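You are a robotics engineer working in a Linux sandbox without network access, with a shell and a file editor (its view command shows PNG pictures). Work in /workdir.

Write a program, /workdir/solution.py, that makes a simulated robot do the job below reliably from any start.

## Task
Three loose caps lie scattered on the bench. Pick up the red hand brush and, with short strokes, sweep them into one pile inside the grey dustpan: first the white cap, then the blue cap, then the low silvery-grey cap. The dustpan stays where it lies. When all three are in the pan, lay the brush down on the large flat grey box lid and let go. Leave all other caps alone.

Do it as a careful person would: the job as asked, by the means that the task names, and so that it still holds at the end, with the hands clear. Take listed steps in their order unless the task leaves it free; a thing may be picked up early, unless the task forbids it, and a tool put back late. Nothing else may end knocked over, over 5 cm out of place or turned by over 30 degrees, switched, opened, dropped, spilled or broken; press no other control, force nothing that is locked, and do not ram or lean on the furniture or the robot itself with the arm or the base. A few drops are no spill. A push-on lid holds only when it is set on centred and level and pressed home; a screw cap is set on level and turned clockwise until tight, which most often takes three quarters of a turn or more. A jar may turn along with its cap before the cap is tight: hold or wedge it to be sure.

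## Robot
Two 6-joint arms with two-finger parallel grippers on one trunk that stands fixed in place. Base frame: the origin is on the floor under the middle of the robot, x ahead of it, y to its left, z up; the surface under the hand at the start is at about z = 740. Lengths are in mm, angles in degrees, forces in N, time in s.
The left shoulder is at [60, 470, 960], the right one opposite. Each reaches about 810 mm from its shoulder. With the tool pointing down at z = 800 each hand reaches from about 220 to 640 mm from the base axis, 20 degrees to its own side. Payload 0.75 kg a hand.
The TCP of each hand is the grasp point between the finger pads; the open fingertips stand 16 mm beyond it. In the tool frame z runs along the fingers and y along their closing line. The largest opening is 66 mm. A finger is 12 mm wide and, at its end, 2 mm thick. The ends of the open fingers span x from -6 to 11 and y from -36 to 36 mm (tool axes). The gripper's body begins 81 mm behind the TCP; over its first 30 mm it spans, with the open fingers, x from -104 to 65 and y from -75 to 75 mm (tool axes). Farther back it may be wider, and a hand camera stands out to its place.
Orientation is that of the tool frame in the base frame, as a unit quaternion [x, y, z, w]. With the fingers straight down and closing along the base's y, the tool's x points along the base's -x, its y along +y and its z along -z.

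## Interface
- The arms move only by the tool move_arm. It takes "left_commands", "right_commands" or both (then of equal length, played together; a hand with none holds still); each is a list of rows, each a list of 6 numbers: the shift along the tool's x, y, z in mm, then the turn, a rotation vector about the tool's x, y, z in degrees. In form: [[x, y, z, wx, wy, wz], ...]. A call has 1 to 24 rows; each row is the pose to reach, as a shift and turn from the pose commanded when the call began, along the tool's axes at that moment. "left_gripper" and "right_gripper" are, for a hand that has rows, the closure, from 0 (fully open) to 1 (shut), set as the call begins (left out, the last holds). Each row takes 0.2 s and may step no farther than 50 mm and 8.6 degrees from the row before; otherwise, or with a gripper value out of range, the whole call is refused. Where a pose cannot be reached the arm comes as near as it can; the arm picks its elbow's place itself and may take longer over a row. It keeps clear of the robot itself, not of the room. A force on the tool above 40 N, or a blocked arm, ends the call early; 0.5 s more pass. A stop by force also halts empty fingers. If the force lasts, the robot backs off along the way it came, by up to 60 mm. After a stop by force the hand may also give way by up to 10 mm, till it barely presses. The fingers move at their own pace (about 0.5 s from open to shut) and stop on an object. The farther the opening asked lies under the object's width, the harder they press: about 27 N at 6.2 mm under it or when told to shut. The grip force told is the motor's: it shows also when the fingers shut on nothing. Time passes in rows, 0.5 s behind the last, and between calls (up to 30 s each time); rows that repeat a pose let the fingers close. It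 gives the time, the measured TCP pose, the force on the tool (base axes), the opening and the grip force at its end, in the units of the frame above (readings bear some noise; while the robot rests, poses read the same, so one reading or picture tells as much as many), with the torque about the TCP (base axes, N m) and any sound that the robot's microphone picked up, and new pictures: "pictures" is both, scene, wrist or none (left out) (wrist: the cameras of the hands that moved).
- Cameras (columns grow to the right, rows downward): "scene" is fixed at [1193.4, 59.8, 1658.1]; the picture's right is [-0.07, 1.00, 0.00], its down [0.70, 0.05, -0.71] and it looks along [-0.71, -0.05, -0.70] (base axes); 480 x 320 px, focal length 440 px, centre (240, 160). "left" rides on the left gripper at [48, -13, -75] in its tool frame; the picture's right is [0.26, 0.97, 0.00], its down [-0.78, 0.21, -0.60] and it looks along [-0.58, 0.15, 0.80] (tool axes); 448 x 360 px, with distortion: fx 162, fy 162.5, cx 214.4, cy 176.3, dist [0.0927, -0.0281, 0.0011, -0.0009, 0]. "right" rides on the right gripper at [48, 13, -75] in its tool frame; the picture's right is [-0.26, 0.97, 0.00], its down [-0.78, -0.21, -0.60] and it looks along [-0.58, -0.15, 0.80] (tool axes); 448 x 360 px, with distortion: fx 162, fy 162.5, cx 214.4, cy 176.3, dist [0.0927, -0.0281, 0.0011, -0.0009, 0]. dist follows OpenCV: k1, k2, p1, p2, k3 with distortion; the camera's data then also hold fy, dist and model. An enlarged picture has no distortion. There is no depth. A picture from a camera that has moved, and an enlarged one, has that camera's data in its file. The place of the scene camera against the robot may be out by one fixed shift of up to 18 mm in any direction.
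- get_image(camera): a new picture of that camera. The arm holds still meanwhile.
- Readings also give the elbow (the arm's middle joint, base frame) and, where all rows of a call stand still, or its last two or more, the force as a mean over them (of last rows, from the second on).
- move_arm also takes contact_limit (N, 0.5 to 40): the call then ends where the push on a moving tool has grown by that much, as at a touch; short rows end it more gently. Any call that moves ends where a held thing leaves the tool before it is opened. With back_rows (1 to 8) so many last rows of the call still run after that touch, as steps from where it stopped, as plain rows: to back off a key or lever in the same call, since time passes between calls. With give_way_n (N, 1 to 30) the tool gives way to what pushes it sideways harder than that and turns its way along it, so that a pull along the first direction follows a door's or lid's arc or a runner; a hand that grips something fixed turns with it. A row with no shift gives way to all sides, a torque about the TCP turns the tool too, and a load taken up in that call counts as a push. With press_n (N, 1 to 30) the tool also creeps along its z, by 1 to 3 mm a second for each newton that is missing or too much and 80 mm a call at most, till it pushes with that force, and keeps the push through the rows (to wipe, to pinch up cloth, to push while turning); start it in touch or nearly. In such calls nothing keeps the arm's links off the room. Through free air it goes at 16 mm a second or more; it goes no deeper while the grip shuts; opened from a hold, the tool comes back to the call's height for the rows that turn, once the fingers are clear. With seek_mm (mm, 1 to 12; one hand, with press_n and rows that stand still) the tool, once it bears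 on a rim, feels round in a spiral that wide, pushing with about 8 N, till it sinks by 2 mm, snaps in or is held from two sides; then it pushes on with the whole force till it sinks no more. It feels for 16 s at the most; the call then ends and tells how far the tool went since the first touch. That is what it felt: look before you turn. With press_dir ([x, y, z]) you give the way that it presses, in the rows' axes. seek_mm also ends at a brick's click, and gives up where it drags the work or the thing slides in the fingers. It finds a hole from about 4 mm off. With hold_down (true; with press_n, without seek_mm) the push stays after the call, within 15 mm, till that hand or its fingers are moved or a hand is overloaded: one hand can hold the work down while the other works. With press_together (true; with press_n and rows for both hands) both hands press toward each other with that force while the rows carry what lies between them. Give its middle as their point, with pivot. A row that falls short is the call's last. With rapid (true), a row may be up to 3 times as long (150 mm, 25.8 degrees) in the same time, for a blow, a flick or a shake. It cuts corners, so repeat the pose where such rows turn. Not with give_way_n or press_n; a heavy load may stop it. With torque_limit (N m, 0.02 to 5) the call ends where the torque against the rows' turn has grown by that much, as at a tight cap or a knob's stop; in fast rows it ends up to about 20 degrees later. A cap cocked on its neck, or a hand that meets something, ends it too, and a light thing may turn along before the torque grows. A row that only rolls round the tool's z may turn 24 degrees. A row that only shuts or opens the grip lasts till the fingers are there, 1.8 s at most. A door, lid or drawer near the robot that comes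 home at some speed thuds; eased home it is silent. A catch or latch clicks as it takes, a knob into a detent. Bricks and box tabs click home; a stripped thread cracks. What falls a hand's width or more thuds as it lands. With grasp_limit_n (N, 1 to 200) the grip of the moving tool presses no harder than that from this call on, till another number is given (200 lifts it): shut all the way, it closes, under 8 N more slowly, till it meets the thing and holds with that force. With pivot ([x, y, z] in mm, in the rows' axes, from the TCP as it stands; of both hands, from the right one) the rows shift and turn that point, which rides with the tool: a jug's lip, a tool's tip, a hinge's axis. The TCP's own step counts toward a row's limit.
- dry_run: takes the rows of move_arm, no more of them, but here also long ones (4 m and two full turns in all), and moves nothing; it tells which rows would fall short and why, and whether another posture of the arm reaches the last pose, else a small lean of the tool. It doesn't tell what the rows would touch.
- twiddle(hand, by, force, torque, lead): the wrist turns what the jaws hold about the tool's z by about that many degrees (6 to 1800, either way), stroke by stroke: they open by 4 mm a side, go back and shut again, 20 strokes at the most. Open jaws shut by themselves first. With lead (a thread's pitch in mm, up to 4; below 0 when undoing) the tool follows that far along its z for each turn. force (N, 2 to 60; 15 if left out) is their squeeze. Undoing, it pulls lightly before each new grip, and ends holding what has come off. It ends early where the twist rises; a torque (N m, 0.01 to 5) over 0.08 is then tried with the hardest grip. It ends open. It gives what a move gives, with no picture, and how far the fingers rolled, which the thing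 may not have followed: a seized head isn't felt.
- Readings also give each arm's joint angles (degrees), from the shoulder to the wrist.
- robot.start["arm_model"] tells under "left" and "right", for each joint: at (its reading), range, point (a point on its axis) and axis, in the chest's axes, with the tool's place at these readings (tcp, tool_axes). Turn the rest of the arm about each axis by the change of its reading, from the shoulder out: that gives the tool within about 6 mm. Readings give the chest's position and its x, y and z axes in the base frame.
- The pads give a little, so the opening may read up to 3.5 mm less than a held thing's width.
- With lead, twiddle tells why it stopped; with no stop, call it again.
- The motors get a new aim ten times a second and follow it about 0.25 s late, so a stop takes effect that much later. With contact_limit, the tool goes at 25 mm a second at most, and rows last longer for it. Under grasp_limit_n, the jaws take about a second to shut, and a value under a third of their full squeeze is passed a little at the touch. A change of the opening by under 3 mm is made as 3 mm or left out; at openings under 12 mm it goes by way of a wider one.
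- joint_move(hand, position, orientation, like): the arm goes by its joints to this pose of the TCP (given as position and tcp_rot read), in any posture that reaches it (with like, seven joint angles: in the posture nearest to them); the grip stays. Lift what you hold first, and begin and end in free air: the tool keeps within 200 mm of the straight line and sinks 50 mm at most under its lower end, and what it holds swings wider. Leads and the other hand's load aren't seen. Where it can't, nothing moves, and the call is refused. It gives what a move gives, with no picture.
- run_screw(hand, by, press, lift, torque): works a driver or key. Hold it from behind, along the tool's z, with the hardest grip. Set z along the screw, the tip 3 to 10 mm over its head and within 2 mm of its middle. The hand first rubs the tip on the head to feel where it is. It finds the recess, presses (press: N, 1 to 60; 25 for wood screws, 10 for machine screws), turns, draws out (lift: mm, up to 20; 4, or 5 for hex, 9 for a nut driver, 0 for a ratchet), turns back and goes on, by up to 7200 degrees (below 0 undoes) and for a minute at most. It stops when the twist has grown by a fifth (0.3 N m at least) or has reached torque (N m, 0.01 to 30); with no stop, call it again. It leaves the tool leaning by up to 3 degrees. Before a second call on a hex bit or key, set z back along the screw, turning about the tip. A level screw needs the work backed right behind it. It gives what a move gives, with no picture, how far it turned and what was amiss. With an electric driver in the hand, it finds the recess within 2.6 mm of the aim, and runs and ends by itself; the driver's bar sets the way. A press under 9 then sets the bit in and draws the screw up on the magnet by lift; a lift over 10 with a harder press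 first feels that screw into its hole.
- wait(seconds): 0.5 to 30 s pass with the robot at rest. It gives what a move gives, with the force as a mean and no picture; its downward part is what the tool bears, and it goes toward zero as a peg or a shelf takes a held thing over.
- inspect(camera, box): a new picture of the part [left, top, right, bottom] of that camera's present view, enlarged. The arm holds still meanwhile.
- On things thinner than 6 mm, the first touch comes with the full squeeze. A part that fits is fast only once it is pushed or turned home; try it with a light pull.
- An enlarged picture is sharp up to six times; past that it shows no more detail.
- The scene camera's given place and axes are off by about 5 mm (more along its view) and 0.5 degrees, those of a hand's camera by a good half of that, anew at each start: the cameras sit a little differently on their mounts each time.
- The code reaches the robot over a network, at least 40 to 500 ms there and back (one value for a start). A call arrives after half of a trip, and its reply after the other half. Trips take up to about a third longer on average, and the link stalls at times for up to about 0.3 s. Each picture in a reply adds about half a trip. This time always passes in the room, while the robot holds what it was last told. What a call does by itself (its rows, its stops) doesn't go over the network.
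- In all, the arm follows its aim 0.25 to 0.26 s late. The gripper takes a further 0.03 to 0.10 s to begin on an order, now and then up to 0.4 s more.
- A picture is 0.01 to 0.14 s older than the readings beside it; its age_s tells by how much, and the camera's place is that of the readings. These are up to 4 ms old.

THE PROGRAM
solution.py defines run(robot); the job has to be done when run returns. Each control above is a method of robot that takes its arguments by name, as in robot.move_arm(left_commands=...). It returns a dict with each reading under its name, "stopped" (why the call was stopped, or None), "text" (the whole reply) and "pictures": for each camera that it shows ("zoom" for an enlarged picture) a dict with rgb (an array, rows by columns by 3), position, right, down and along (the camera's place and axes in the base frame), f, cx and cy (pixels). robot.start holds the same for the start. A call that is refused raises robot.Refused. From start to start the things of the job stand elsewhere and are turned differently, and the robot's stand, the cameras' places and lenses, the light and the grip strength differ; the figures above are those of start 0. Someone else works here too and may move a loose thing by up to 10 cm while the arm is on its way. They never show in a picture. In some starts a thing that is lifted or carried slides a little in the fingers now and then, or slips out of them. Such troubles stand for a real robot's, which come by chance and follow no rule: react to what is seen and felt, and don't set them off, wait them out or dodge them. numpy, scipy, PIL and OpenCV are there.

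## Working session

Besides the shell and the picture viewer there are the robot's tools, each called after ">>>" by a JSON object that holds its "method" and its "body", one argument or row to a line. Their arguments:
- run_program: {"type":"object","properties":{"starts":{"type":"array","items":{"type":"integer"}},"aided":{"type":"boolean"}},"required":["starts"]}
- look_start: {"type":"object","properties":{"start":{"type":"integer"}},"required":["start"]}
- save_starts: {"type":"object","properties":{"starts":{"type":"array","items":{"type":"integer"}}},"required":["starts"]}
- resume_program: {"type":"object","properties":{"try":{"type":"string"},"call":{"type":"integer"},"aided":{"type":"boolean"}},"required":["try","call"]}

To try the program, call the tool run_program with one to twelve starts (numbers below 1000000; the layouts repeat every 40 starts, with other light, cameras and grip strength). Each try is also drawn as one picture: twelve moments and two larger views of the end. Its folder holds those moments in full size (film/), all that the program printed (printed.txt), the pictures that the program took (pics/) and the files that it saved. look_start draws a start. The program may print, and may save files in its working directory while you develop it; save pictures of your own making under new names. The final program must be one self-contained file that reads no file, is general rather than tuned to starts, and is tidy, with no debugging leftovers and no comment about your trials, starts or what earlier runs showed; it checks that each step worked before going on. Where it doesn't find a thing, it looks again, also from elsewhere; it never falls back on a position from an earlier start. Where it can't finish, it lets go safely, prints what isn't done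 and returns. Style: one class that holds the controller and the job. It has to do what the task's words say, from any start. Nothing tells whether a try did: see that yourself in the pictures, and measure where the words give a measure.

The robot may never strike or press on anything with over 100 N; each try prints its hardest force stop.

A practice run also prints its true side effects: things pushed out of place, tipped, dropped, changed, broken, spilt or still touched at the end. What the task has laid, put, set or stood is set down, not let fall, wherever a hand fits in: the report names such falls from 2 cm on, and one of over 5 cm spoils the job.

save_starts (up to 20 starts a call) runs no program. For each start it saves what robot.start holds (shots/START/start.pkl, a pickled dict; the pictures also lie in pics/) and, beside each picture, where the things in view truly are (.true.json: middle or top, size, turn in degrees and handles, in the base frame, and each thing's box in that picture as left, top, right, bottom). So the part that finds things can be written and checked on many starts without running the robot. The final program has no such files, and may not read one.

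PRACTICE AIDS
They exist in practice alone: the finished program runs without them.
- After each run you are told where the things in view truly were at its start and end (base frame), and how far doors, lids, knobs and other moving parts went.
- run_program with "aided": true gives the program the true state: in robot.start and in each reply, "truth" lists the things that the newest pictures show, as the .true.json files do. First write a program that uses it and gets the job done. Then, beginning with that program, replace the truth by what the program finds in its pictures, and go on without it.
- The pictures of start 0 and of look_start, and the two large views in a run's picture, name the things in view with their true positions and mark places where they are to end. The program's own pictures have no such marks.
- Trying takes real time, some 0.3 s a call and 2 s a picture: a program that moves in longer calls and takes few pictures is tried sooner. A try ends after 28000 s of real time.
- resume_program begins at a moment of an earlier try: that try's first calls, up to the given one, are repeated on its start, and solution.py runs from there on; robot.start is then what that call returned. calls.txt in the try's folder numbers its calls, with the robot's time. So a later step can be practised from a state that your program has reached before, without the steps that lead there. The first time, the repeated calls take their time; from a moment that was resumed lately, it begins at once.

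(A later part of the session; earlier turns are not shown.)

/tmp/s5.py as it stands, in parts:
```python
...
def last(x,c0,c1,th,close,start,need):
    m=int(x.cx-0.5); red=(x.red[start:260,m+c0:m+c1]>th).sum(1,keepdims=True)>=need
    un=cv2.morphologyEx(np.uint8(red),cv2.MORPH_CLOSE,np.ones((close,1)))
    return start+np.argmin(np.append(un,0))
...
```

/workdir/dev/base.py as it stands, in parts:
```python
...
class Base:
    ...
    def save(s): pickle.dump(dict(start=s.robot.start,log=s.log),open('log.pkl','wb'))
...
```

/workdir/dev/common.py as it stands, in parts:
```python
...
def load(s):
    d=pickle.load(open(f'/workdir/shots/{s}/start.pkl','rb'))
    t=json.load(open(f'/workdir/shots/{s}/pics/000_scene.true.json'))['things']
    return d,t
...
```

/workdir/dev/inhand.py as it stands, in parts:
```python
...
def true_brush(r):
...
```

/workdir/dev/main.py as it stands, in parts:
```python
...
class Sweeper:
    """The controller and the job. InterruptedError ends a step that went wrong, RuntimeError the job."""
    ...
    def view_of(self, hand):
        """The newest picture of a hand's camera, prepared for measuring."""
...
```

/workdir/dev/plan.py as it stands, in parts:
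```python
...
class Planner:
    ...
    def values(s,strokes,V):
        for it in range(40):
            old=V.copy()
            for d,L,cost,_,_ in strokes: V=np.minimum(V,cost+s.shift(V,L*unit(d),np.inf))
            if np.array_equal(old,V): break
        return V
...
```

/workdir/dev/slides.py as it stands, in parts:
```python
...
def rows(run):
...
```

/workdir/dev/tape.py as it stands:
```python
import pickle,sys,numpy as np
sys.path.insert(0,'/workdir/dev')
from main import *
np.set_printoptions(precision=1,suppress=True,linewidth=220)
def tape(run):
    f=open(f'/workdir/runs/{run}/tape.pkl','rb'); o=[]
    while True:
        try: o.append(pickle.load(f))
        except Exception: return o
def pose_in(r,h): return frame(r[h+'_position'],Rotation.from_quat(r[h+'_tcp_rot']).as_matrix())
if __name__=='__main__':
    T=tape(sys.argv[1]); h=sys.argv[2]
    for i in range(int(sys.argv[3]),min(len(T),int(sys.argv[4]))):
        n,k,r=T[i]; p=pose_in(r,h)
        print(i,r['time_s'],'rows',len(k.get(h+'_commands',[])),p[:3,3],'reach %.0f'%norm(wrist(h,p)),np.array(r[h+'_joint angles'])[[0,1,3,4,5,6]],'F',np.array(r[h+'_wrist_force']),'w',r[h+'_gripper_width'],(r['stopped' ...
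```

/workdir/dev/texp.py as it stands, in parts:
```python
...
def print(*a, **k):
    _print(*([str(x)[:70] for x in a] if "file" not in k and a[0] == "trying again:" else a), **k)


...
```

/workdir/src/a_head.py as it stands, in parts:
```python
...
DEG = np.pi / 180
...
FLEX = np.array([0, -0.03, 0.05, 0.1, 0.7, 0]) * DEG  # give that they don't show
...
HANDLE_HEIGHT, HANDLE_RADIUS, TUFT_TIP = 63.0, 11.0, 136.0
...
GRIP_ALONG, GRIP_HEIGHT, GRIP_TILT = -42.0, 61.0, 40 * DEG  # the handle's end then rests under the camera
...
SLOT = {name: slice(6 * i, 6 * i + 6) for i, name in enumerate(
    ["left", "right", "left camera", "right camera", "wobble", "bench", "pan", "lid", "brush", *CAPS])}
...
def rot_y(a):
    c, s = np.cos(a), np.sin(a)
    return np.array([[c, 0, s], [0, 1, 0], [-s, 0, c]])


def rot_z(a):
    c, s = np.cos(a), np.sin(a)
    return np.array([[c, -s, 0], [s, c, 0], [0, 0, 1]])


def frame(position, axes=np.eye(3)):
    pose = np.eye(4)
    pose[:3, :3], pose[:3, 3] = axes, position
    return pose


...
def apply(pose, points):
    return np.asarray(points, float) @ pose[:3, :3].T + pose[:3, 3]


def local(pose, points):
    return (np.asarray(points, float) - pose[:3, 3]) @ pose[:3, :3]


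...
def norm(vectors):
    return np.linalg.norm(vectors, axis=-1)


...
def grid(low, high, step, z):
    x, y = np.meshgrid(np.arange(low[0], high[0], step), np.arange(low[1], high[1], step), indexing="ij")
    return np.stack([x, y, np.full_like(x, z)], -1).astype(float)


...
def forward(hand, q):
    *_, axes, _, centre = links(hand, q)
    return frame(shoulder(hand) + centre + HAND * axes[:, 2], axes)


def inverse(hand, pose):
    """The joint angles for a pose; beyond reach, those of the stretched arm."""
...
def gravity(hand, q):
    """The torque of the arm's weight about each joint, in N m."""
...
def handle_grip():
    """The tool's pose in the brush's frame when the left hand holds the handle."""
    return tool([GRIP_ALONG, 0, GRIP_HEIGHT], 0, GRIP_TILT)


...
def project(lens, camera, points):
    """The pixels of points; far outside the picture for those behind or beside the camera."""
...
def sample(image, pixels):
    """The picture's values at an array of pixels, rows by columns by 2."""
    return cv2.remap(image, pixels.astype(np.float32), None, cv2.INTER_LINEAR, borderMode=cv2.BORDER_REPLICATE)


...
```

View /workdir/pics/z.png

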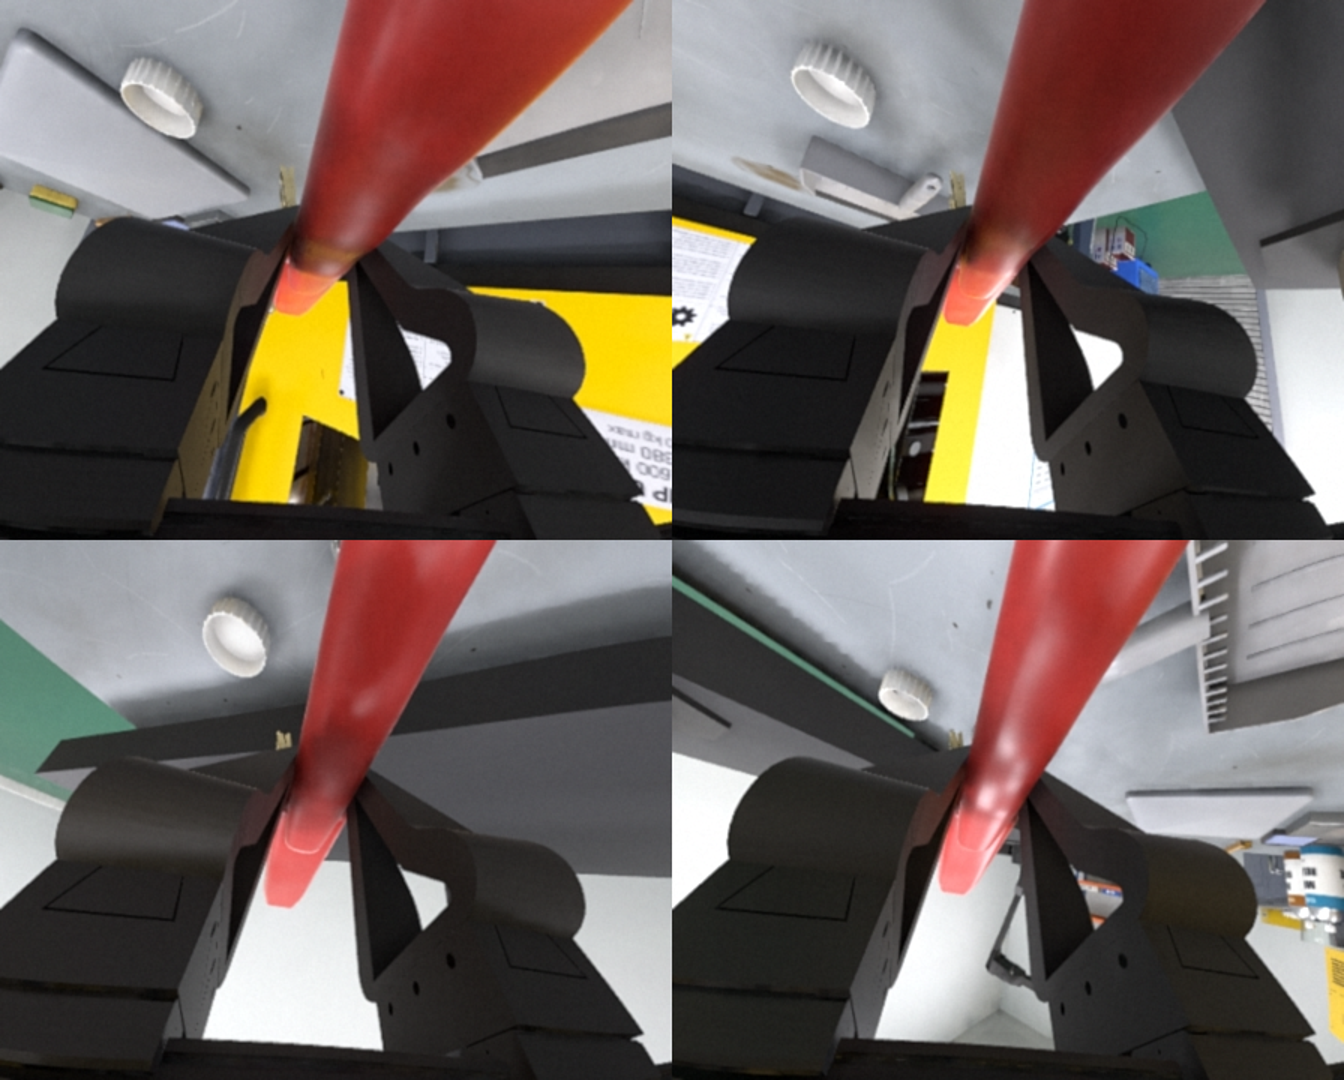

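```bash
cd /workdir/dev && cat > seatdata.py <<'E'
from inhand import *
import glob,os
out=[]
for run in sorted(glob.glob("/workdir/runs/051_*")+glob.glob("/workdir/runs/039_*")):
    run=os.path.basename(run); T=tape(run); last=T[-1][2]["state"]; rows=[]
    for i,(n,k,r) in enumerate(T):
        if r.get("holder")!="left" or "left" not in (r.get("pictures") or {}): continue
        t=true_brush(r)
        if t is None: continue
        q=inverse("left",pose_in(r,"left")); p=forward("left",q+last[SLOT["left"]]+FLEX*gravity("left",q))
        g=np.linalg.inv(t[0])@p
        rel=handle_grip()@np.linalg.inv(g); e=Rotation.from_matrix(rel[:3,:3]).as_euler("ZYX")/DEG
        rows.append((e[1],g[2,3]-GRIP_HEIGHT,g[0,3]-GRIP_ALONG))
        out.append(dict(run=run,i=i,grip=g,e=e,reply={k:v for k,v in r.items() if k not in("truth",)}))
    a=np.array(rows); print(run,len(a),"force",T[40][2]["left_gripper_force"],"pitch",np.percentile(a[:,0],[0,25,50,75,100]),"drop",np.percentile(a[:,1],[0,50,100]),"along",np.percentile(a[:,2],[0,50,100]))
pickle.dump(out,open("seat.pkl","wb"))
E
OMP_NUM_THREADS=1 python3 seatdata.py
```

```text
039_start121 33 force 32.9 pitch [-8.4 -7.  -6.3 -5.7 -3.9] drop [-3.2 -1.2  1.7] along [-9.  -0.2 10. ]
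039_start122 7 force 24.8 pitch [-2.7 -2.4 -0.3  0.5  4.6] drop [-2.1  0.5  9.4] along [-4.8 -3.1 -1.1]
039_start126 50 force 27.2 pitch [-7.6 -4.8 -2.1  1.1  5.8] drop [-3.7  2.1 16.7] along [-11.3  -3.2   3.8]
039_start128 17 force 33.3 pitch [-4.5 -3.2 -2.2 -1.9  0.8] drop [-6.  -4.1 -1.7] along [-4.5  1.4  3.9]
039_start129 36 force 20.0 pitch [0.  1.  1.2 1.9 3. ] drop [-1.6  1.6  4.2] along [-6.9  0.2  2. ]
039_start131 27 force 32.4 pitch [-8.5 -7.3 -7.2 -6.4 -5.9] drop [-0.7  1.4  3.5] along [0.3 1.6 2.7]
039_start132 21 force 28.2 pitch [-6.3 -5.7 -2.6 -1.  -0.5] drop [-3.9 -2.3  1. ] along [-3.7 -2.9 -1.1]
039_start133 42 force 25.5 pitch [-7.3 -6.3 -5.5 -4.9 -3.5] drop [-0.7  0.6  3.3] along [-0.5  4.5  8.2]
039_start134 28 force 32.7 pitch [-9.7 -8.  -6.6 -6.1 -4.9] drop [-0.1  2.3  3.6] along [-4.6  0.3  2.2]
039_start136 23 force 31.1 pitch [-2.5 -2.1 -2.  -1.8  1.3] drop [-5.6 -3.5 -2.2] along [-3.2  2.6  4.8]
039_start139 27 force 33.2 pitch [-9.1 -8.1 -7.1 -6.3 -0.6] drop [-3.8 -2.1 -0. ] along [-11.9  -8.2  -0.6]
039_start140 22 force 32.7 pitch [-9.4 -6.1 -4.8 -2.3 -1.5] drop [-4.6 -2.6  0.4] along [-0.4  1.9  4.9]
051_start202 44 force 32.2 pitch [-7.6 -5.3 -1.7  0.7  3.9] drop [-4.2  7.4 11.5] along [-8.4 -3.5  3.7]
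051_start205 70 force 28.6 pitch [-8.3 -6.8 -6.  -5.5 -4. ] drop [-1.3  2.3  5.5] along [-14.4  -3.1   5. ]
051_start215 40 force 28.9 pitch [-7.2 -5.7 -3.7 -1.7  1.8] drop [-2.1  2.2 11.2] along [-4.6  2.5  7.6]
051_start217 46 force 25.8 pitch [-11.3  -5.7  -1.9   5.3  52.4] drop [-8.9  2.9 14.5] along [-48.   -4.2   3.5]
051_start218 62 force 33.4 pitch [-24.6 -19.2 -11.1  -7.3  15.1] drop [-17.1   0.7   6.6] along [-8.   1.2  5.6]
051_start221 29 force 32.9 pitch [-7.4 -6.9 -6.4 -5.5 -3.9] drop [0.5 5.  7.5] along [-0.2  5.4  9.8]
051_start222 24 force 24.7 pitch [-7.1 -6.2 -5.4 -5.1 -2.1] drop [-2.7 -1.8 -0.3] along [-4.   1.9  3.2]
051_start223 38 force 33.0 pitch [-8.3 -7.  -6.3 -1.1  4.8] drop [-1.9  2.5 17.6] along [-8.5 -1.2  8.6]
051_start229 34 force 32.8 pitch [-8.1 -4.2 -2.2  1.   5.5] drop [-5.4  3.4 17.2] along [-11.2  -6.7   0.8]
051_start232 51 force 0.0 pitch [-7.6 -6.1 -3.7 -2.2  6.2] drop [-3.7  7.5 12.5] along [-4.   1.7  8.5]
051_start235 7 force 32.8 pitch [-2.4 -1.4 -0.6  0.4  2.9] drop [-3.4  0.2  2.9] along [-0.6  0.6  4.6]
051_start236 51 force 32.7 pitch [-13.9  -5.6  -2.6  -0.    3.2] drop [-5.6 -0.7 11.3] along [-4.9 -2.2  3.3]
```

```bash
cd /workdir/dev && cat > seat.py <<'E'
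from tape import *
from scipy.optimize import minimize
import time
D=pickle.load(open("seat.pkl","rb"))
def seated(pitch,drop):
    grip=handle_grip()
    return np.linalg.inv(frame(grip[:3,3]-[0,0,drop],rot_y(pitch))@frame(-grip[:3,3]))@grip
def fit(view,R=11,END=142):
    lens=view.lens
    camera, pixels = handle_grip() @ lens.mount, grid((170, 1), (440, 280), 3, 0)[..., :2].reshape(-1, 2)
    rays = cv2.undistortPoints(((pixels - lens.centre) / lens.focal)[:, None], np.eye(3), np.array(lens.dist))[:, 0]
    rays = np.column_stack([rays, np.ones(len(rays))]) @ camera[:3, :3].T
    rays/=norm(rays)[:,None]
    votes = np.where(sample(view.red, pixels[None])[0] > 0.25, 1, -0.7)
    def misfit(seat):
        pitch,drop,side,yaw=seat
        axis=rot_z(yaw*DEG)@rot_y(pitch*DEG)[:,0]; grip=np.array([GRIP_ALONG, side, HANDLE_HEIGHT-drop]) - camera[:3, 3]
        slant=rays@axis; along=(slant*(rays@grip)-axis@grip)/(1-slant**2+1e-9)
        ahead=rays@grip+along*slant
        apart=abs(rays@np.cross(axis,grip))/np.sqrt(1-slant**2+1e-9)
        inside=np.minimum(R-apart,(END-GRIP_ALONG-along)/3)/np.maximum(ahead,1)
        return -(np.clip(0.5+inside*60,0,1)*(ahead>0))@votes
    s0=min(product(range(-32,21,4),range(-12,25,4),[0],[0]),key=misfit)
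    o=minimize(misfit,s0,method="Nelder-Mead",options=dict(initial_simplex=np.vstack([s0,s0+2*np.eye(4)]),xatol=0.1,fatol=0.5))
    return o.x,o.fun
if __name__=="__main__":
    s=Sweeper(Record(start=D[0]["reply"])); rows=[]; t=time.time()
    for d in D[::2]:
        s.reply=d["reply"]; s.holder="left"; x,f=fit(s.view_of("left"))
        g=seated(x[0]*DEG,x[1]); tip=local(g,(136,0,0)); true=local(d["grip"],(136,0,0)); dt=handle_grip()[:3,:3]@(tip-true)
        rows.append((d["run"],d["i"],*x,f,d["e"][1],d["grip"][2,3]-GRIP_HEIGHT,dt[2],dt[0]))
    print((time.time()-t)/len(rows))
    for run in sorted({r[0] for r in rows}):
        a=np.array([r[2:] for r in rows if r[0]==run])
        print(run,len(a),"pitch err %.1f±%.1f"%(np.mean(a[:,0]-a[:,5]),np.std(a[:,0]-a[:,5])),"drop err %.1f±%.1f"%(np.mean(a[:,1]-a[:,6]),np.std(a[:,1]-a[:,6])),"tip z err %.1f±%.1f"%(a[:,7].mean(),a[:,7].std()),"drop",a[:8,1],"worst fit %.0f"%a[:,4].max())
E
OMP_NUM_THREADS=1 python3 seat.py
```

```text
0.05508898367364722
039_start121 17 pitch err 1.7±1.4 drop err -2.4±2.2 tip z err -3.1±6.3 drop [-4.3 -6.3 -3.6 -6.6 -5.4 -2.2 -2.1 -6.3] worst fit -2257
039_start122 3 pitch err 0.7±1.4 drop err -6.7±1.6 tip z err 4.4±5.8 drop [-7.3 -5.5 -6.5] worst fit -3930
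039_start126 25 pitch err 1.8±1.9 drop err -6.3±2.7 tip z err 0.8±7.9 drop [-3.3  3.7  9.2  7.9 -6.4 -3.7 -0.1  1. ] worst fit -2061
039_start128 9 pitch err 1.3±1.0 drop err -0.8±1.5 tip z err -3.4±3.7 drop [-5.6 -6.1 -5.7 -3.  -5.1 -5.7 -4.3 -4.9] worst fit -3052
039_start129 18 pitch err 2.0±0.9 drop err -6.5±1.4 tip z err 0.4±4.0 drop [-6.6 -5.  -6.  -6.1 -3.7 -5.4 -4.5 -3.8] worst fit -4357
039_start131 13 pitch err -0.2±2.0 drop err -3.6±2.7 tip z err 4.3±8.9 drop [-2.8 -2.4  1.9  2.  -3.7 -3.2 -3.6 -3.1] worst fit -2314
039_start132 11 pitch err 0.6±1.1 drop err -4.7±1.5 tip z err 2.8±4.7 drop [-7.8 -7.5 -6.4 -6.3 -7.7 -3.6 -7.4 -6.8] worst fit -3033
039_start133 21 pitch err -0.9±1.4 drop err -4.8±2.0 tip z err 8.2±6.2 drop [-5.1 -4.7 -4.  -3.9 -5.  -6.3 -3.6 -3. ] worst fit -2436
039_start134 14 pitch err 1.0±1.8 drop err -5.8±2.4 tip z err 2.6±8.1 drop [-5.  -5.  -3.8 -6.7 -6.6 -4.5 -2.1  0. ] worst fit -2045
039_start136 11 pitch err 1.3±1.2 drop err 0.1±1.0 tip z err -4.2±3.6 drop [-5.2 -4.6 -3.3 -3.  -3.3 -3.9 -3.6 -4.6] worst fit -3046
039_start139 14 pitch err -0.4±0.9 drop err -5.5±1.2 tip z err 6.0±3.9 drop [-6.9 -7.  -9.  -9.4 -8.8 -6.5 -6.6 -8.2] worst fit -2823
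039_start140 11 pitch err 0.6±0.7 drop err -2.4±1.3 tip z err 0.5±3.3 drop [-6.  -5.4 -4.6 -6.1 -5.8 -2.7 -5.1 -4.1] worst fit -2511
051_start202 22 pitch err -1.2±2.0 drop err -5.7±1.5 tip z err 9.4±7.4 drop [-8.  -6.9  3.5 -3.3 -1.2 -0.7 -3.3  1.8] worst fit -1972
051_start205 35 pitch err -1.1±1.1 drop err -5.2±1.8 tip z err 8.3±4.9 drop [-4.1 -4.8  0.1 -5.  -3.8 -4.8 -4.2 -3.6] worst fit -2376
051_start215 20 pitch err 1.0±0.6 drop err -4.6±0.9 tip z err 1.5±2.7 drop [ 0.4 -2.2 -2.5 -2.4 -2.2 -1.3 -2.7 -4.5] worst fit -2545
051_start217 23 pitch err -5.7±27.9 drop err -1.6±10.4 tip z err 20.8±85.0 drop [ -7.6  -4.8   0.1 -10.1 -12.9  -3.   -2.3   0.2] worst fit -642
051_start218 31 pitch err -5.0±6.7 drop err -2.9±4.7 tip z err 18.8±16.4 drop [-3.2 -3.7 -2.7 -3.  -3.  -1.  -5.  -2.3] worst fit -1397
051_start221 14 pitch err 0.6±0.4 drop err -5.1±1.3 tip z err 3.6±2.0 drop [-1.8 -2.1 -1.8 -1.6 -1.3 -0.5 -0.7 -0.2] worst fit -2421
051_start222 12 pitch err 0.6±0.6 drop err -2.9±0.7 tip z err 1.0±2.5 drop [-4.4 -6.7 -5.  -4.9 -4.9 -4.7 -5.2 -5.2] worst fit -2813
051_start223 19 pitch err 1.3±2.2 drop err -4.7±2.7 tip z err 0.7±9.3 drop [-7.3 -6.2  0.2 -3.9 -5.5  4.6 -2.8 -4.1] worst fit -1464
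051_start229 17 pitch err 0.1±1.1 drop err -1.3±1.5 tip z err 0.9±4.7 drop [-6.2 -5.2  1.4  4.7  5.2  2.6  2.   4. ] worst fit -1550
051_start232 26 pitch err 0.8±1.2 drop err -5.2±1.4 tip z err 2.8±4.7 drop [-10.6   3.   -4.5   2.1   2.7   2.4   2.3   4. ] worst fit -1930
051_start235 3 pitch err 1.9±0.2 drop err -3.3±0.8 tip z err -2.6±1.3 drop [-6.4 -3.9 -3.7] worst fit -3802
051_start236 26 pitch err 0.1±1.4 drop err -3.5±1.5 tip z err 3.3±5.7 drop [-10.2  -6.3  -7.8  -7.2  -7.5  -5.2  -6.1  -6.6] worst fit -2293
```

```bash
cd /workdir/dev && cat > seat2.py <<'E'
from seat import *
from PIL import Image
s=Sweeper(Record(start=D[0]["reply"])); ims=[]
rng=np.random.default_rng(int(sys.argv[1]))
for k in rng.choice(len(D),12,replace=False):
    d=D[k]; s.reply=d["reply"]; s.holder="left"; v=s.view_of("left"); x,f=fit(v)
    rgb=d["reply"]["pictures"]["left"]["rgb"]; a=cv2.resize(rgb,None,fx=3,fy=3,interpolation=cv2.INTER_CUBIC)
    m=cv2.resize(v.red,None,fx=3,fy=3); c,_=cv2.findContours(np.uint8(m>0.25),cv2.RETR_LIST,cv2.CHAIN_APPROX_NONE); cv2.drawContours(a,c,-1,(0,255,255),1)
    c,_=cv2.findContours(np.uint8(m>0.55),cv2.RETR_LIST,cv2.CHAIN_APPROX_NONE); cv2.drawContours(a,c,-1,(255,255,255),1)
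    for g,col in((seated(x[0]*DEG,x[1]),(0,0,255)),(d["grip"],(0,255,0))):
        for p in project(v.lens,g@v.lens.mount,[(142,y,64) for y in(-12,0,12)]): cv2.circle(a,tuple(np.rint((p+.5)*3).astype(int).tolist()),3,col,-1)
    ims.append(a[400:800,480:820])
Image.fromarray(np.vstack([np.hstack(ims[i:i+4]) for i in(0,4,8)])).save("/workdir/pics/z.png")
E
OMP_NUM_THREADS=1 python3 seat2.py 1
```

```text
(no output)
```

View /workdir/pics/z.png

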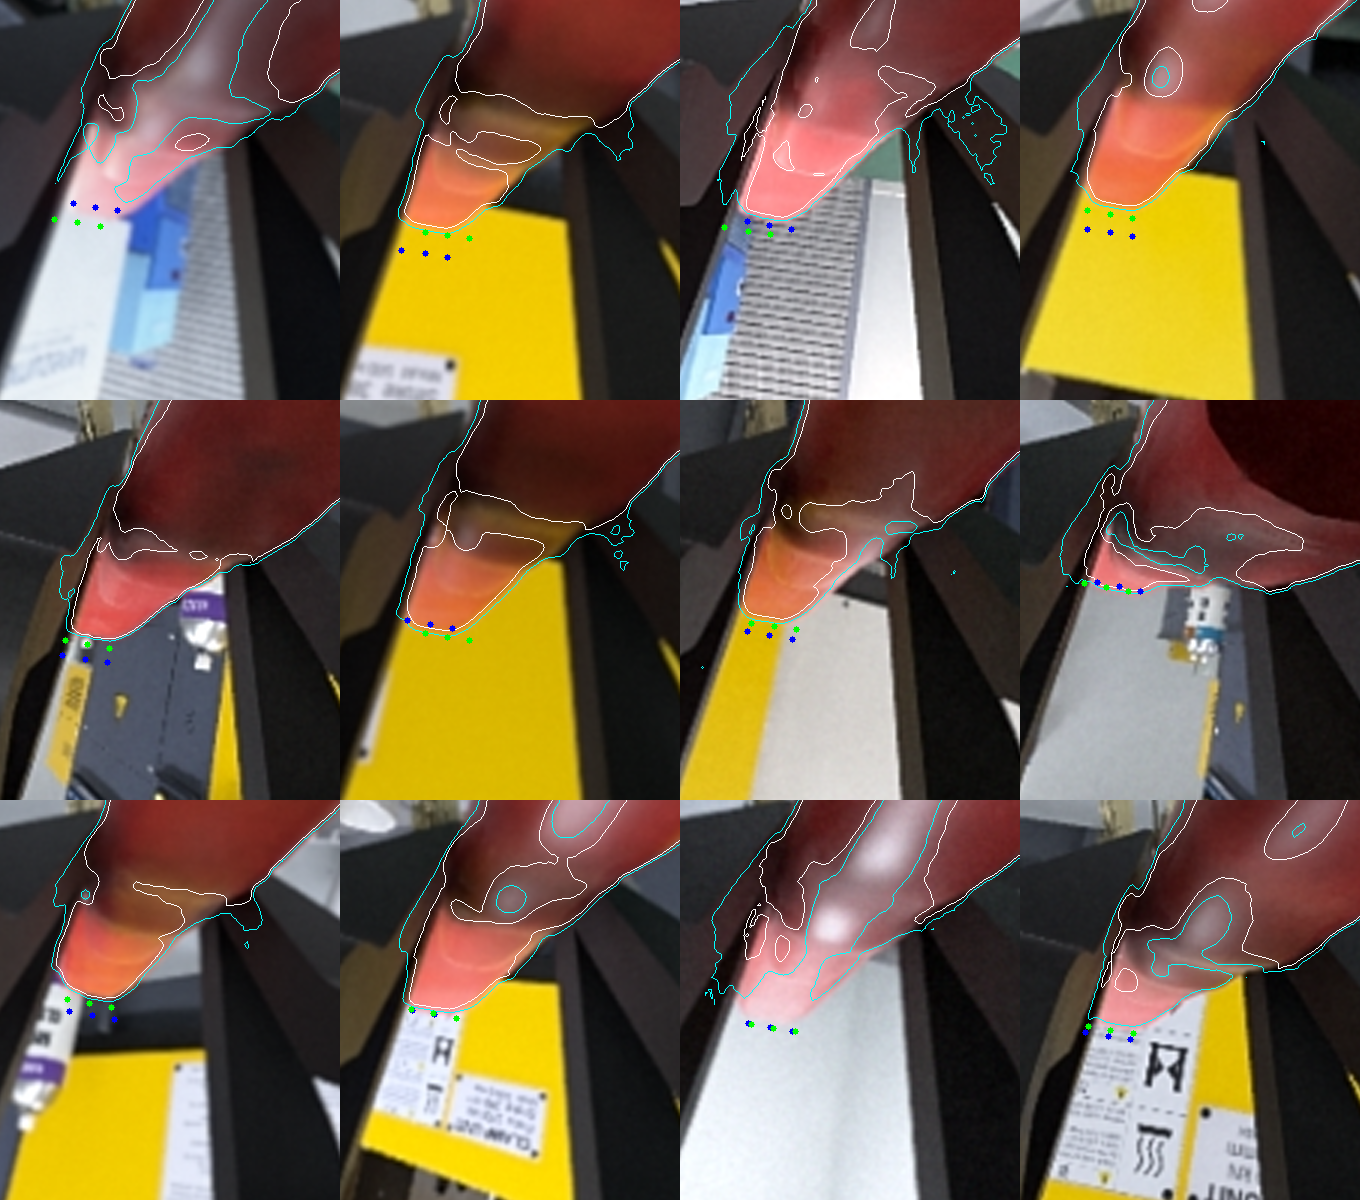

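```bash
cd /workdir/dev && cat > seat3.py <<'E'
from tape import *
import time
D=pickle.load(open("seat.pkl","rb"))
def seated(pitch,drop):
    grip=handle_grip()
    return np.linalg.inv(frame(grip[:3,3]-[0,0,drop],rot_y(pitch))@frame(-grip[:3,3]))@grip
def fit(view,R=11,Z=61):
    lens=view.lens; camera=handle_grip()@lens.mount
    middle=np.array([GRIP_ALONG,0,HANDLE_HEIGHT]); arm=142-GRIP_ALONG
    slopes=np.arange(24,-40,-0.25)*DEG
    ends=np.array([[middle+rot_y(s)@[arm,y,Z-HANDLE_HEIGHT] for s in slopes] for y in (-8,-4,0,4,8)])
    r,g,b=np.moveaxis(sample(view.colour,project(lens,camera,ends)),-1,0)
    pink=np.clip(r-g-0.12*np.maximum(0,g-b),0,0.34).mean(0)-0.17
    slope=slopes[np.cumsum(pink).argmax()]
    pixels = grid((170, 1), (440, 170), 3, 0)[..., :2].reshape(-1, 2)
    rays = cv2.undistortPoints(((pixels - lens.centre) / lens.focal)[:, None], np.eye(3), np.array(lens.dist))[:, 0]
    rays = np.column_stack([rays, np.ones(len(rays))]) @ camera[:3, :3].T
    votes = np.where(sample(view.red, pixels[None])[0] > 0.25, 1, -0.6)
    def agreement(seat):
        drop,side=seat
        axis=rot_y(slope-drop/arm)[:,0]; grip=middle+[0,side,-drop]-camera[:3,3]
        across=np.cross(axis,rays); out=np.cross(across,axis)
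        return ((abs(across@grip)<R*norm(across))&(out@grip>0))@votes
    drop,side=max(product(np.arange(-14,27.),(-3,-1.5,0,1.5,3)),key=agreement)
    return (slope-drop/arm)/DEG,drop,side
if __name__=="__main__":
    s=Sweeper(Record(start=D[0]["reply"])); rows=[]; t=time.time()
    for d in D[::2]:
        s.reply=d["reply"]; s.holder="left"; x=fit(s.view_of("left"),*map(float,sys.argv[1:]))
        g=seated(x[0]*DEG,x[1]); tip=local(g,(136,0,0)); true=local(d["grip"],(136,0,0)); dt=handle_grip()[:3,:3]@(tip-true)
        rows.append((d["run"],d["i"],*x,0,0,d["e"][1],d["grip"][2,3]-GRIP_HEIGHT,dt[2],dt[0]))
    print((time.time()-t)/len(rows))
    for run in sorted({r[0] for r in rows}):
        a=np.array([r[2:] for r in rows if r[0]==run])
        print(run,len(a),"pitch err %.1f±%.1f"%(np.mean(a[:,0]-a[:,5]),np.std(a[:,0]-a[:,5])),"drop err %.1f±%.1f"%(np.mean(a[:,1]-a[:,6]),np.std(a[:,1]-a[:,6])),"tip z err %.1f±%.1f"%(a[:,7].mean(),a[:,7].std()),"drop",a[:10,1].astype(int))
E
OMP_NUM_THREADS=1 python3 seat3.py
```

```text
0.05430524780089597
039_start121 17 pitch err 2.0±1.6 drop err -2.5±2.7 tip z err -3.9±7.3 drop [-7 -6 -6 -5 -6 -2  3 -4 -4 -5]
039_start122 3 pitch err 0.7±0.6 drop err -6.9±0.4 tip z err 4.6±2.3 drop [-9 -6 -5]
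039_start126 25 pitch err 1.6±1.0 drop err -7.4±2.1 tip z err 2.4±3.6 drop [-10  -2   7   9  -6  -6   2   3   3   4]
039_start128 9 pitch err 1.0±1.5 drop err -2.5±2.2 tip z err -0.6±6.0 drop [ -7  -8  -7  -2 -11  -7  -6  -6  -7]
039_start129 18 pitch err 1.6±1.3 drop err -10.7±3.1 tip z err 5.7±2.1 drop [ -7  -8  -8  -8 -10 -14  -8 -12  -7  -7]
039_start131 13 pitch err 1.0±0.4 drop err -2.6±1.1 tip z err -0.6±1.5 drop [-1 -2 -2 -2 -1 -1 -1 -1 -1 -1]
039_start132 11 pitch err 0.8±0.3 drop err -4.6±0.8 tip z err 2.0±1.4 drop [-8 -7 -6 -8 -7 -7 -6 -6 -5 -6]
039_start133 21 pitch err 0.6±1.9 drop err -3.6±3.0 tip z err 2.0±9.0 drop [-4 -3 -3 -2  1 -2 -2 -2 -2  2]
039_start134 14 pitch err 1.5±1.1 drop err -5.7±1.5 tip z err 0.7±4.8 drop [-6 -4 -5 -5 -5 -5 -3  1 -3 -3]
039_start136 11 pitch err 0.4±1.0 drop err -1.1±1.0 tip z err 0.0±2.9 drop [-5 -6 -4 -5 -5 -5 -5 -6 -5 -4]
039_start139 14 pitch err 0.6±1.0 drop err -5.0±1.2 tip z err 2.3±4.1 drop [ -7 -12  -7  -7  -7  -7  -6  -6  -7  -7]
039_start140 11 pitch err 1.3±0.5 drop err -2.2±1.1 tip z err -1.8±2.0 drop [-5 -5 -5 -5 -6 -5 -5 -4 -4 -4]
051_start202 22 pitch err 0.3±1.1 drop err -4.4±0.9 tip z err 3.4±3.6 drop [-7 -5  0 -1 -1  0 -2  1  2  2]
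051_start205 35 pitch err 0.4±0.3 drop err -4.0±1.5 tip z err 2.4±2.0 drop [-1 -2 -2 -3 -1 -2 -2 -3 -3 -1]
051_start215 20 pitch err 0.9±0.3 drop err -5.1±0.8 tip z err 2.3±1.0 drop [-1 -3 -3 -3 -3 -3 -3 -4 -3  0]
051_start217 23 pitch err -11.2±27.8 drop err -1.1±7.6 tip z err 34.5±79.6 drop [-8 -2  4 -2 -3 -3 -2  2  3  4]
051_start218 31 pitch err -1.5±6.0 drop err 0.5±5.3 tip z err 4.1±12.5 drop [-1 -1  0 -1 -1  0 -1 -2 -1  1]
051_start221 14 pitch err 1.1±0.4 drop err -5.5±1.5 tip z err 2.4±1.6 drop [-3 -3 -3 -2 -1 -1  0 -1  0  0]
051_start222 12 pitch err 1.1±1.3 drop err -3.1±1.9 tip z err -0.1±5.9 drop [ -4  -4  -5  -5  -5  -5  -5 -10  -4  -5]
051_start223 19 pitch err 1.9±1.5 drop err -4.7±2.0 tip z err -1.3±6.5 drop [-7 -6  0  3 -3  7 -4 -4 -4 -4]
051_start229 17 pitch err 0.8±0.3 drop err -0.8±0.8 tip z err -1.8±1.4 drop [-5 -5  0  4  4  3  4  5  5  5]
051_start232 26 pitch err 0.7±1.0 drop err -6.0±1.4 tip z err 3.9±4.1 drop [-12   4  -9   2   2   2   2   2   4   5]
051_start235 3 pitch err 0.8±0.4 drop err -4.6±0.7 tip z err 2.3±1.8 drop [-8 -5 -5]
051_start236 26 pitch err 0.5±1.0 drop err -3.8±1.1 tip z err 2.0±3.5 drop [-7 -7 -6 -6 -7 -9 -5 -5 -4 -5]
```

```bash
cd /workdir/dev && cat > seat4.py <<'E'
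from seat3 import *
from PIL import Image
s=Sweeper(Record(start=D[0]["reply"])); ims=[]; R=[]
for d in D:
    s.reply=d["reply"]; s.holder="left"; v=s.view_of("left"); x=fit(v)
    g=seated(x[0]*DEG,x[1]); dt=handle_grip()[:3,:3]@(local(g,(136,0,0))-local(d["grip"],(136,0,0))); R.append((d,v.lens,x,dt[2]))
med={r:np.median([e for d,_,_,e in R if d["run"]==r]) for r in {d["run"] for d in D}}
bad=[r for r in R if abs(r[3]-med[r[0]["run"]])>6]; print(len(bad),len(R),np.array(list(med.values())))
for k in np.linspace(0,len(bad)-1,20).astype(int):
    d,lens,x,e=bad[k]
    rgb=d["reply"]["pictures"]["left"]["rgb"]; a=cv2.resize(rgb,None,fx=2,fy=2,interpolation=cv2.INTER_CUBIC)
    for g,col in((seated(x[0]*DEG,x[1]),(0,0,255)),(d["grip"],(0,255,0))):
        for p in project(lens,g@lens.mount,[(142,y,61) for y in(-12,0,12)]): cv2.circle(a,tuple(np.rint((p+.5)*2).astype(int).tolist()),2,col,-1)
    a=a[300:560,300:560].copy(); cv2.putText(a,f"{d['run'][-3:]} {d['i']}",(5,15),0,0.5,(255,255,255)); ims.append(a)
Image.fromarray(np.vstack([np.hstack(ims[i:i+5]) for i in(0,5,10,15)])).save("/workdir/pics/z.png")
E
OMP_NUM_THREADS=1 python3 seat4.py
```

```text
76 829 [-2.2  2.2  3.2  0.5  1.3 -1.   0.7 -1.7  2.5  2.1  5.8  2.5  7.8 -0.1 -0.3  1.6  2.6 -0.7  0.3 -1.   1.5  2.7  2.8 -1.7]
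```

View /workdir/pics/z.png

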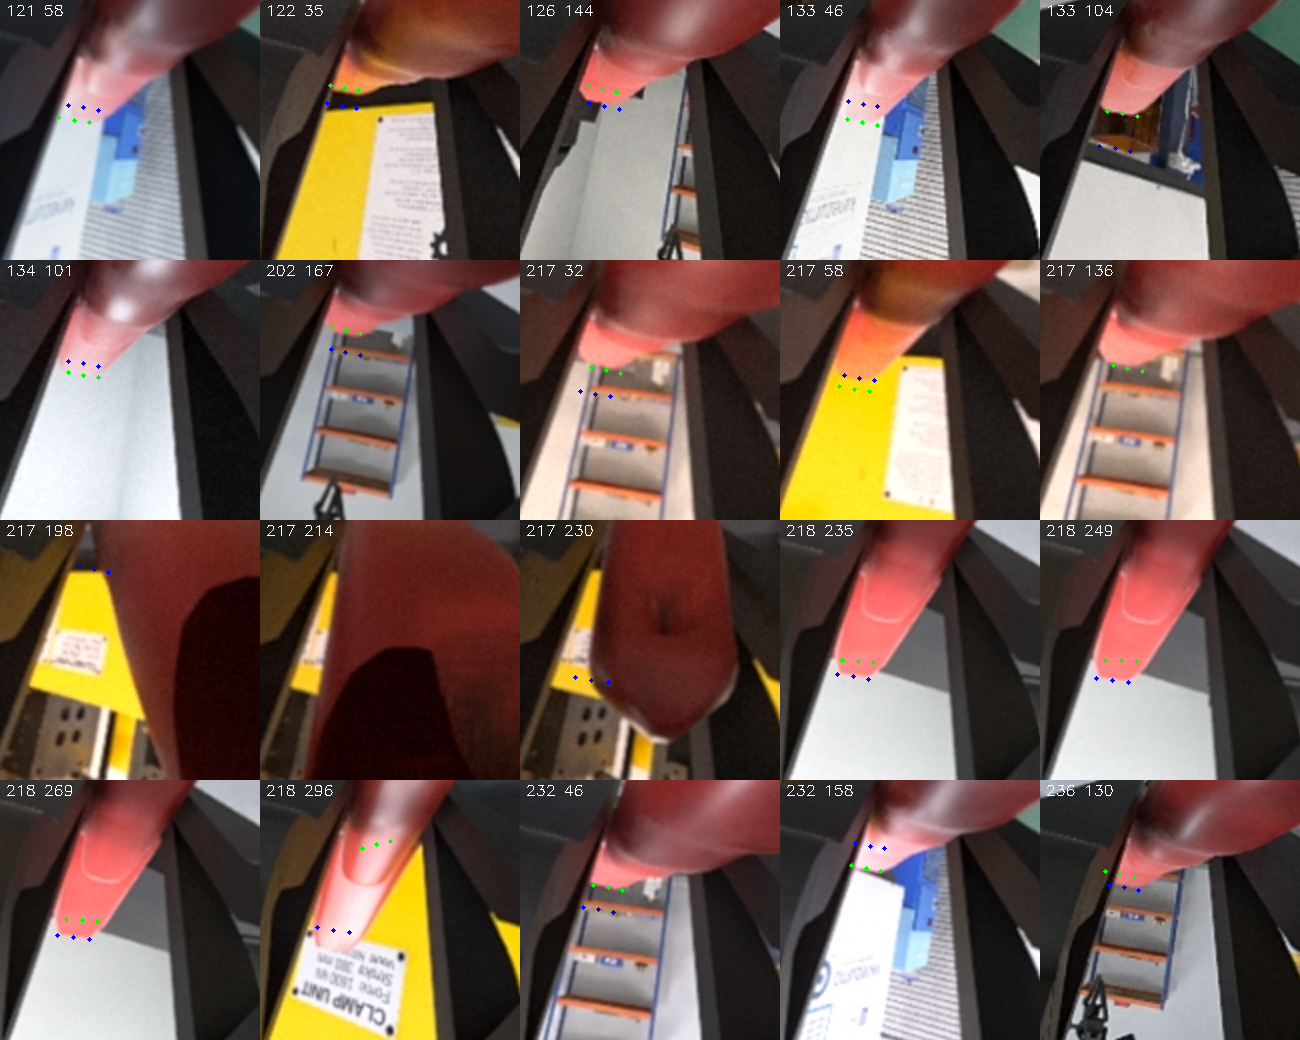

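```bash
cd /workdir/dev && cat > seat5.py <<'E'
from seat3 import *
s=Sweeper(Record(start=D[0]["reply"])); P=[]
middle=np.array([GRIP_ALONG,0,HANDLE_HEIGHT]); arm=142-GRIP_ALONG; slopes=np.arange(24,-40,-0.25)*DEG
ends=np.array([[middle+rot_y(a)@[arm,y,-2] for a in slopes] for y in np.arange(-16,17,4)])
for d in D:
    if d["run"]=="051_start217" and d["i"]>190 or d["run"]=="051_start218" and d["i"]>230: continue
    s.reply=d["reply"]; s.holder="left"; v=s.view_of("left"); cam=handle_grip()@v.lens.mount
    c=sample(v.colour,project(v.lens,cam,ends)); cast=np.median((v.colour-v.grey[...,None])[(v.free>0)&(v.red<0.1)&(v.grey>4.3)],0)
    e=apply(handle_grip(),local(d["grip"],(142,0,61)))-middle; P.append((d["run"],c,cast,np.arctan2(-e[2]-2,e[0])/DEG))
pickle.dump(P,open("prof.pkl","wb"))
E
OMP_NUM_THREADS=1 python3 seat5.py; cat > seat6.py <<'E'
import pickle,numpy as np
from itertools import product
P=pickle.load(open("prof.pkl","rb")); slopes=np.arange(24,-40,-0.25); runs=np.array([p[0] for p in P])
def ev(f):
    e=np.array([slopes[f(c,k)]-t for _,c,k,t in P]); m={r:np.median(e[runs==r]) for r in set(runs)}; d=e-np.array([m[r] for r in runs])
    return np.mean(abs(d)>1.5),np.mean(abs(d)>3),np.mean(list(m.values())),np.std(list(m.values()))
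res=[]
for wb,yel,th,top,low,pct,dark in product((0,1),(0.08,0.2),(0.08,0.12,0.17),(0.03,0.08),(0.06,0.15),(50,70),(0,1)):
    def f(c,k):
        r,g,b=np.moveaxis(c-wb*k,-1,0)
        p=r-g-yel*np.maximum(0,g-b)-th-dark*0.25*np.maximum(0,4.6-r)
        return np.cumsum(np.clip(np.percentile(p[1:-1],pct,axis=0),-low,top)).argmax()
    res.append((ev(f),(wb,yel,th,top,low,pct,dark)))
for r in sorted(res,key=lambda r:r[0][0]+2*r[0][1])[:10]: print(np.round(r[0],3),r[1])
E
OMP_NUM_THREADS=1 python3 seat6.py
```

```text
[ 0.069  0.023 -0.449  0.68 ] (1, 0.08, 0.17, 0.03, 0.15, 70, 1)
[ 0.067  0.024 -0.465  0.685] (1, 0.2, 0.12, 0.03, 0.15, 50, 1)
[ 0.074  0.022 -0.319  0.684] (1, 0.2, 0.17, 0.03, 0.15, 70, 1)
[ 0.066  0.027 -0.401  0.681] (1, 0.08, 0.17, 0.03, 0.06, 50, 1)
[ 0.071  0.024 -0.496  0.698] (1, 0.08, 0.17, 0.03, 0.15, 70, 0)
[ 0.069  0.025 -0.466  0.686] (1, 0.2, 0.12, 0.03, 0.06, 50, 1)
[ 0.067  0.027 -0.63   0.689] (1, 0.08, 0.12, 0.03, 0.06, 50, 1)
[ 0.067  0.027 -0.63   0.689] (1, 0.08, 0.12, 0.03, 0.15, 50, 1)
[ 0.071  0.025 -0.456  0.681] (1, 0.08, 0.17, 0.03, 0.06, 70, 1)
[ 0.071  0.025 -0.272  0.674] (1, 0.2, 0.17, 0.03, 0.06, 50, 1)
```

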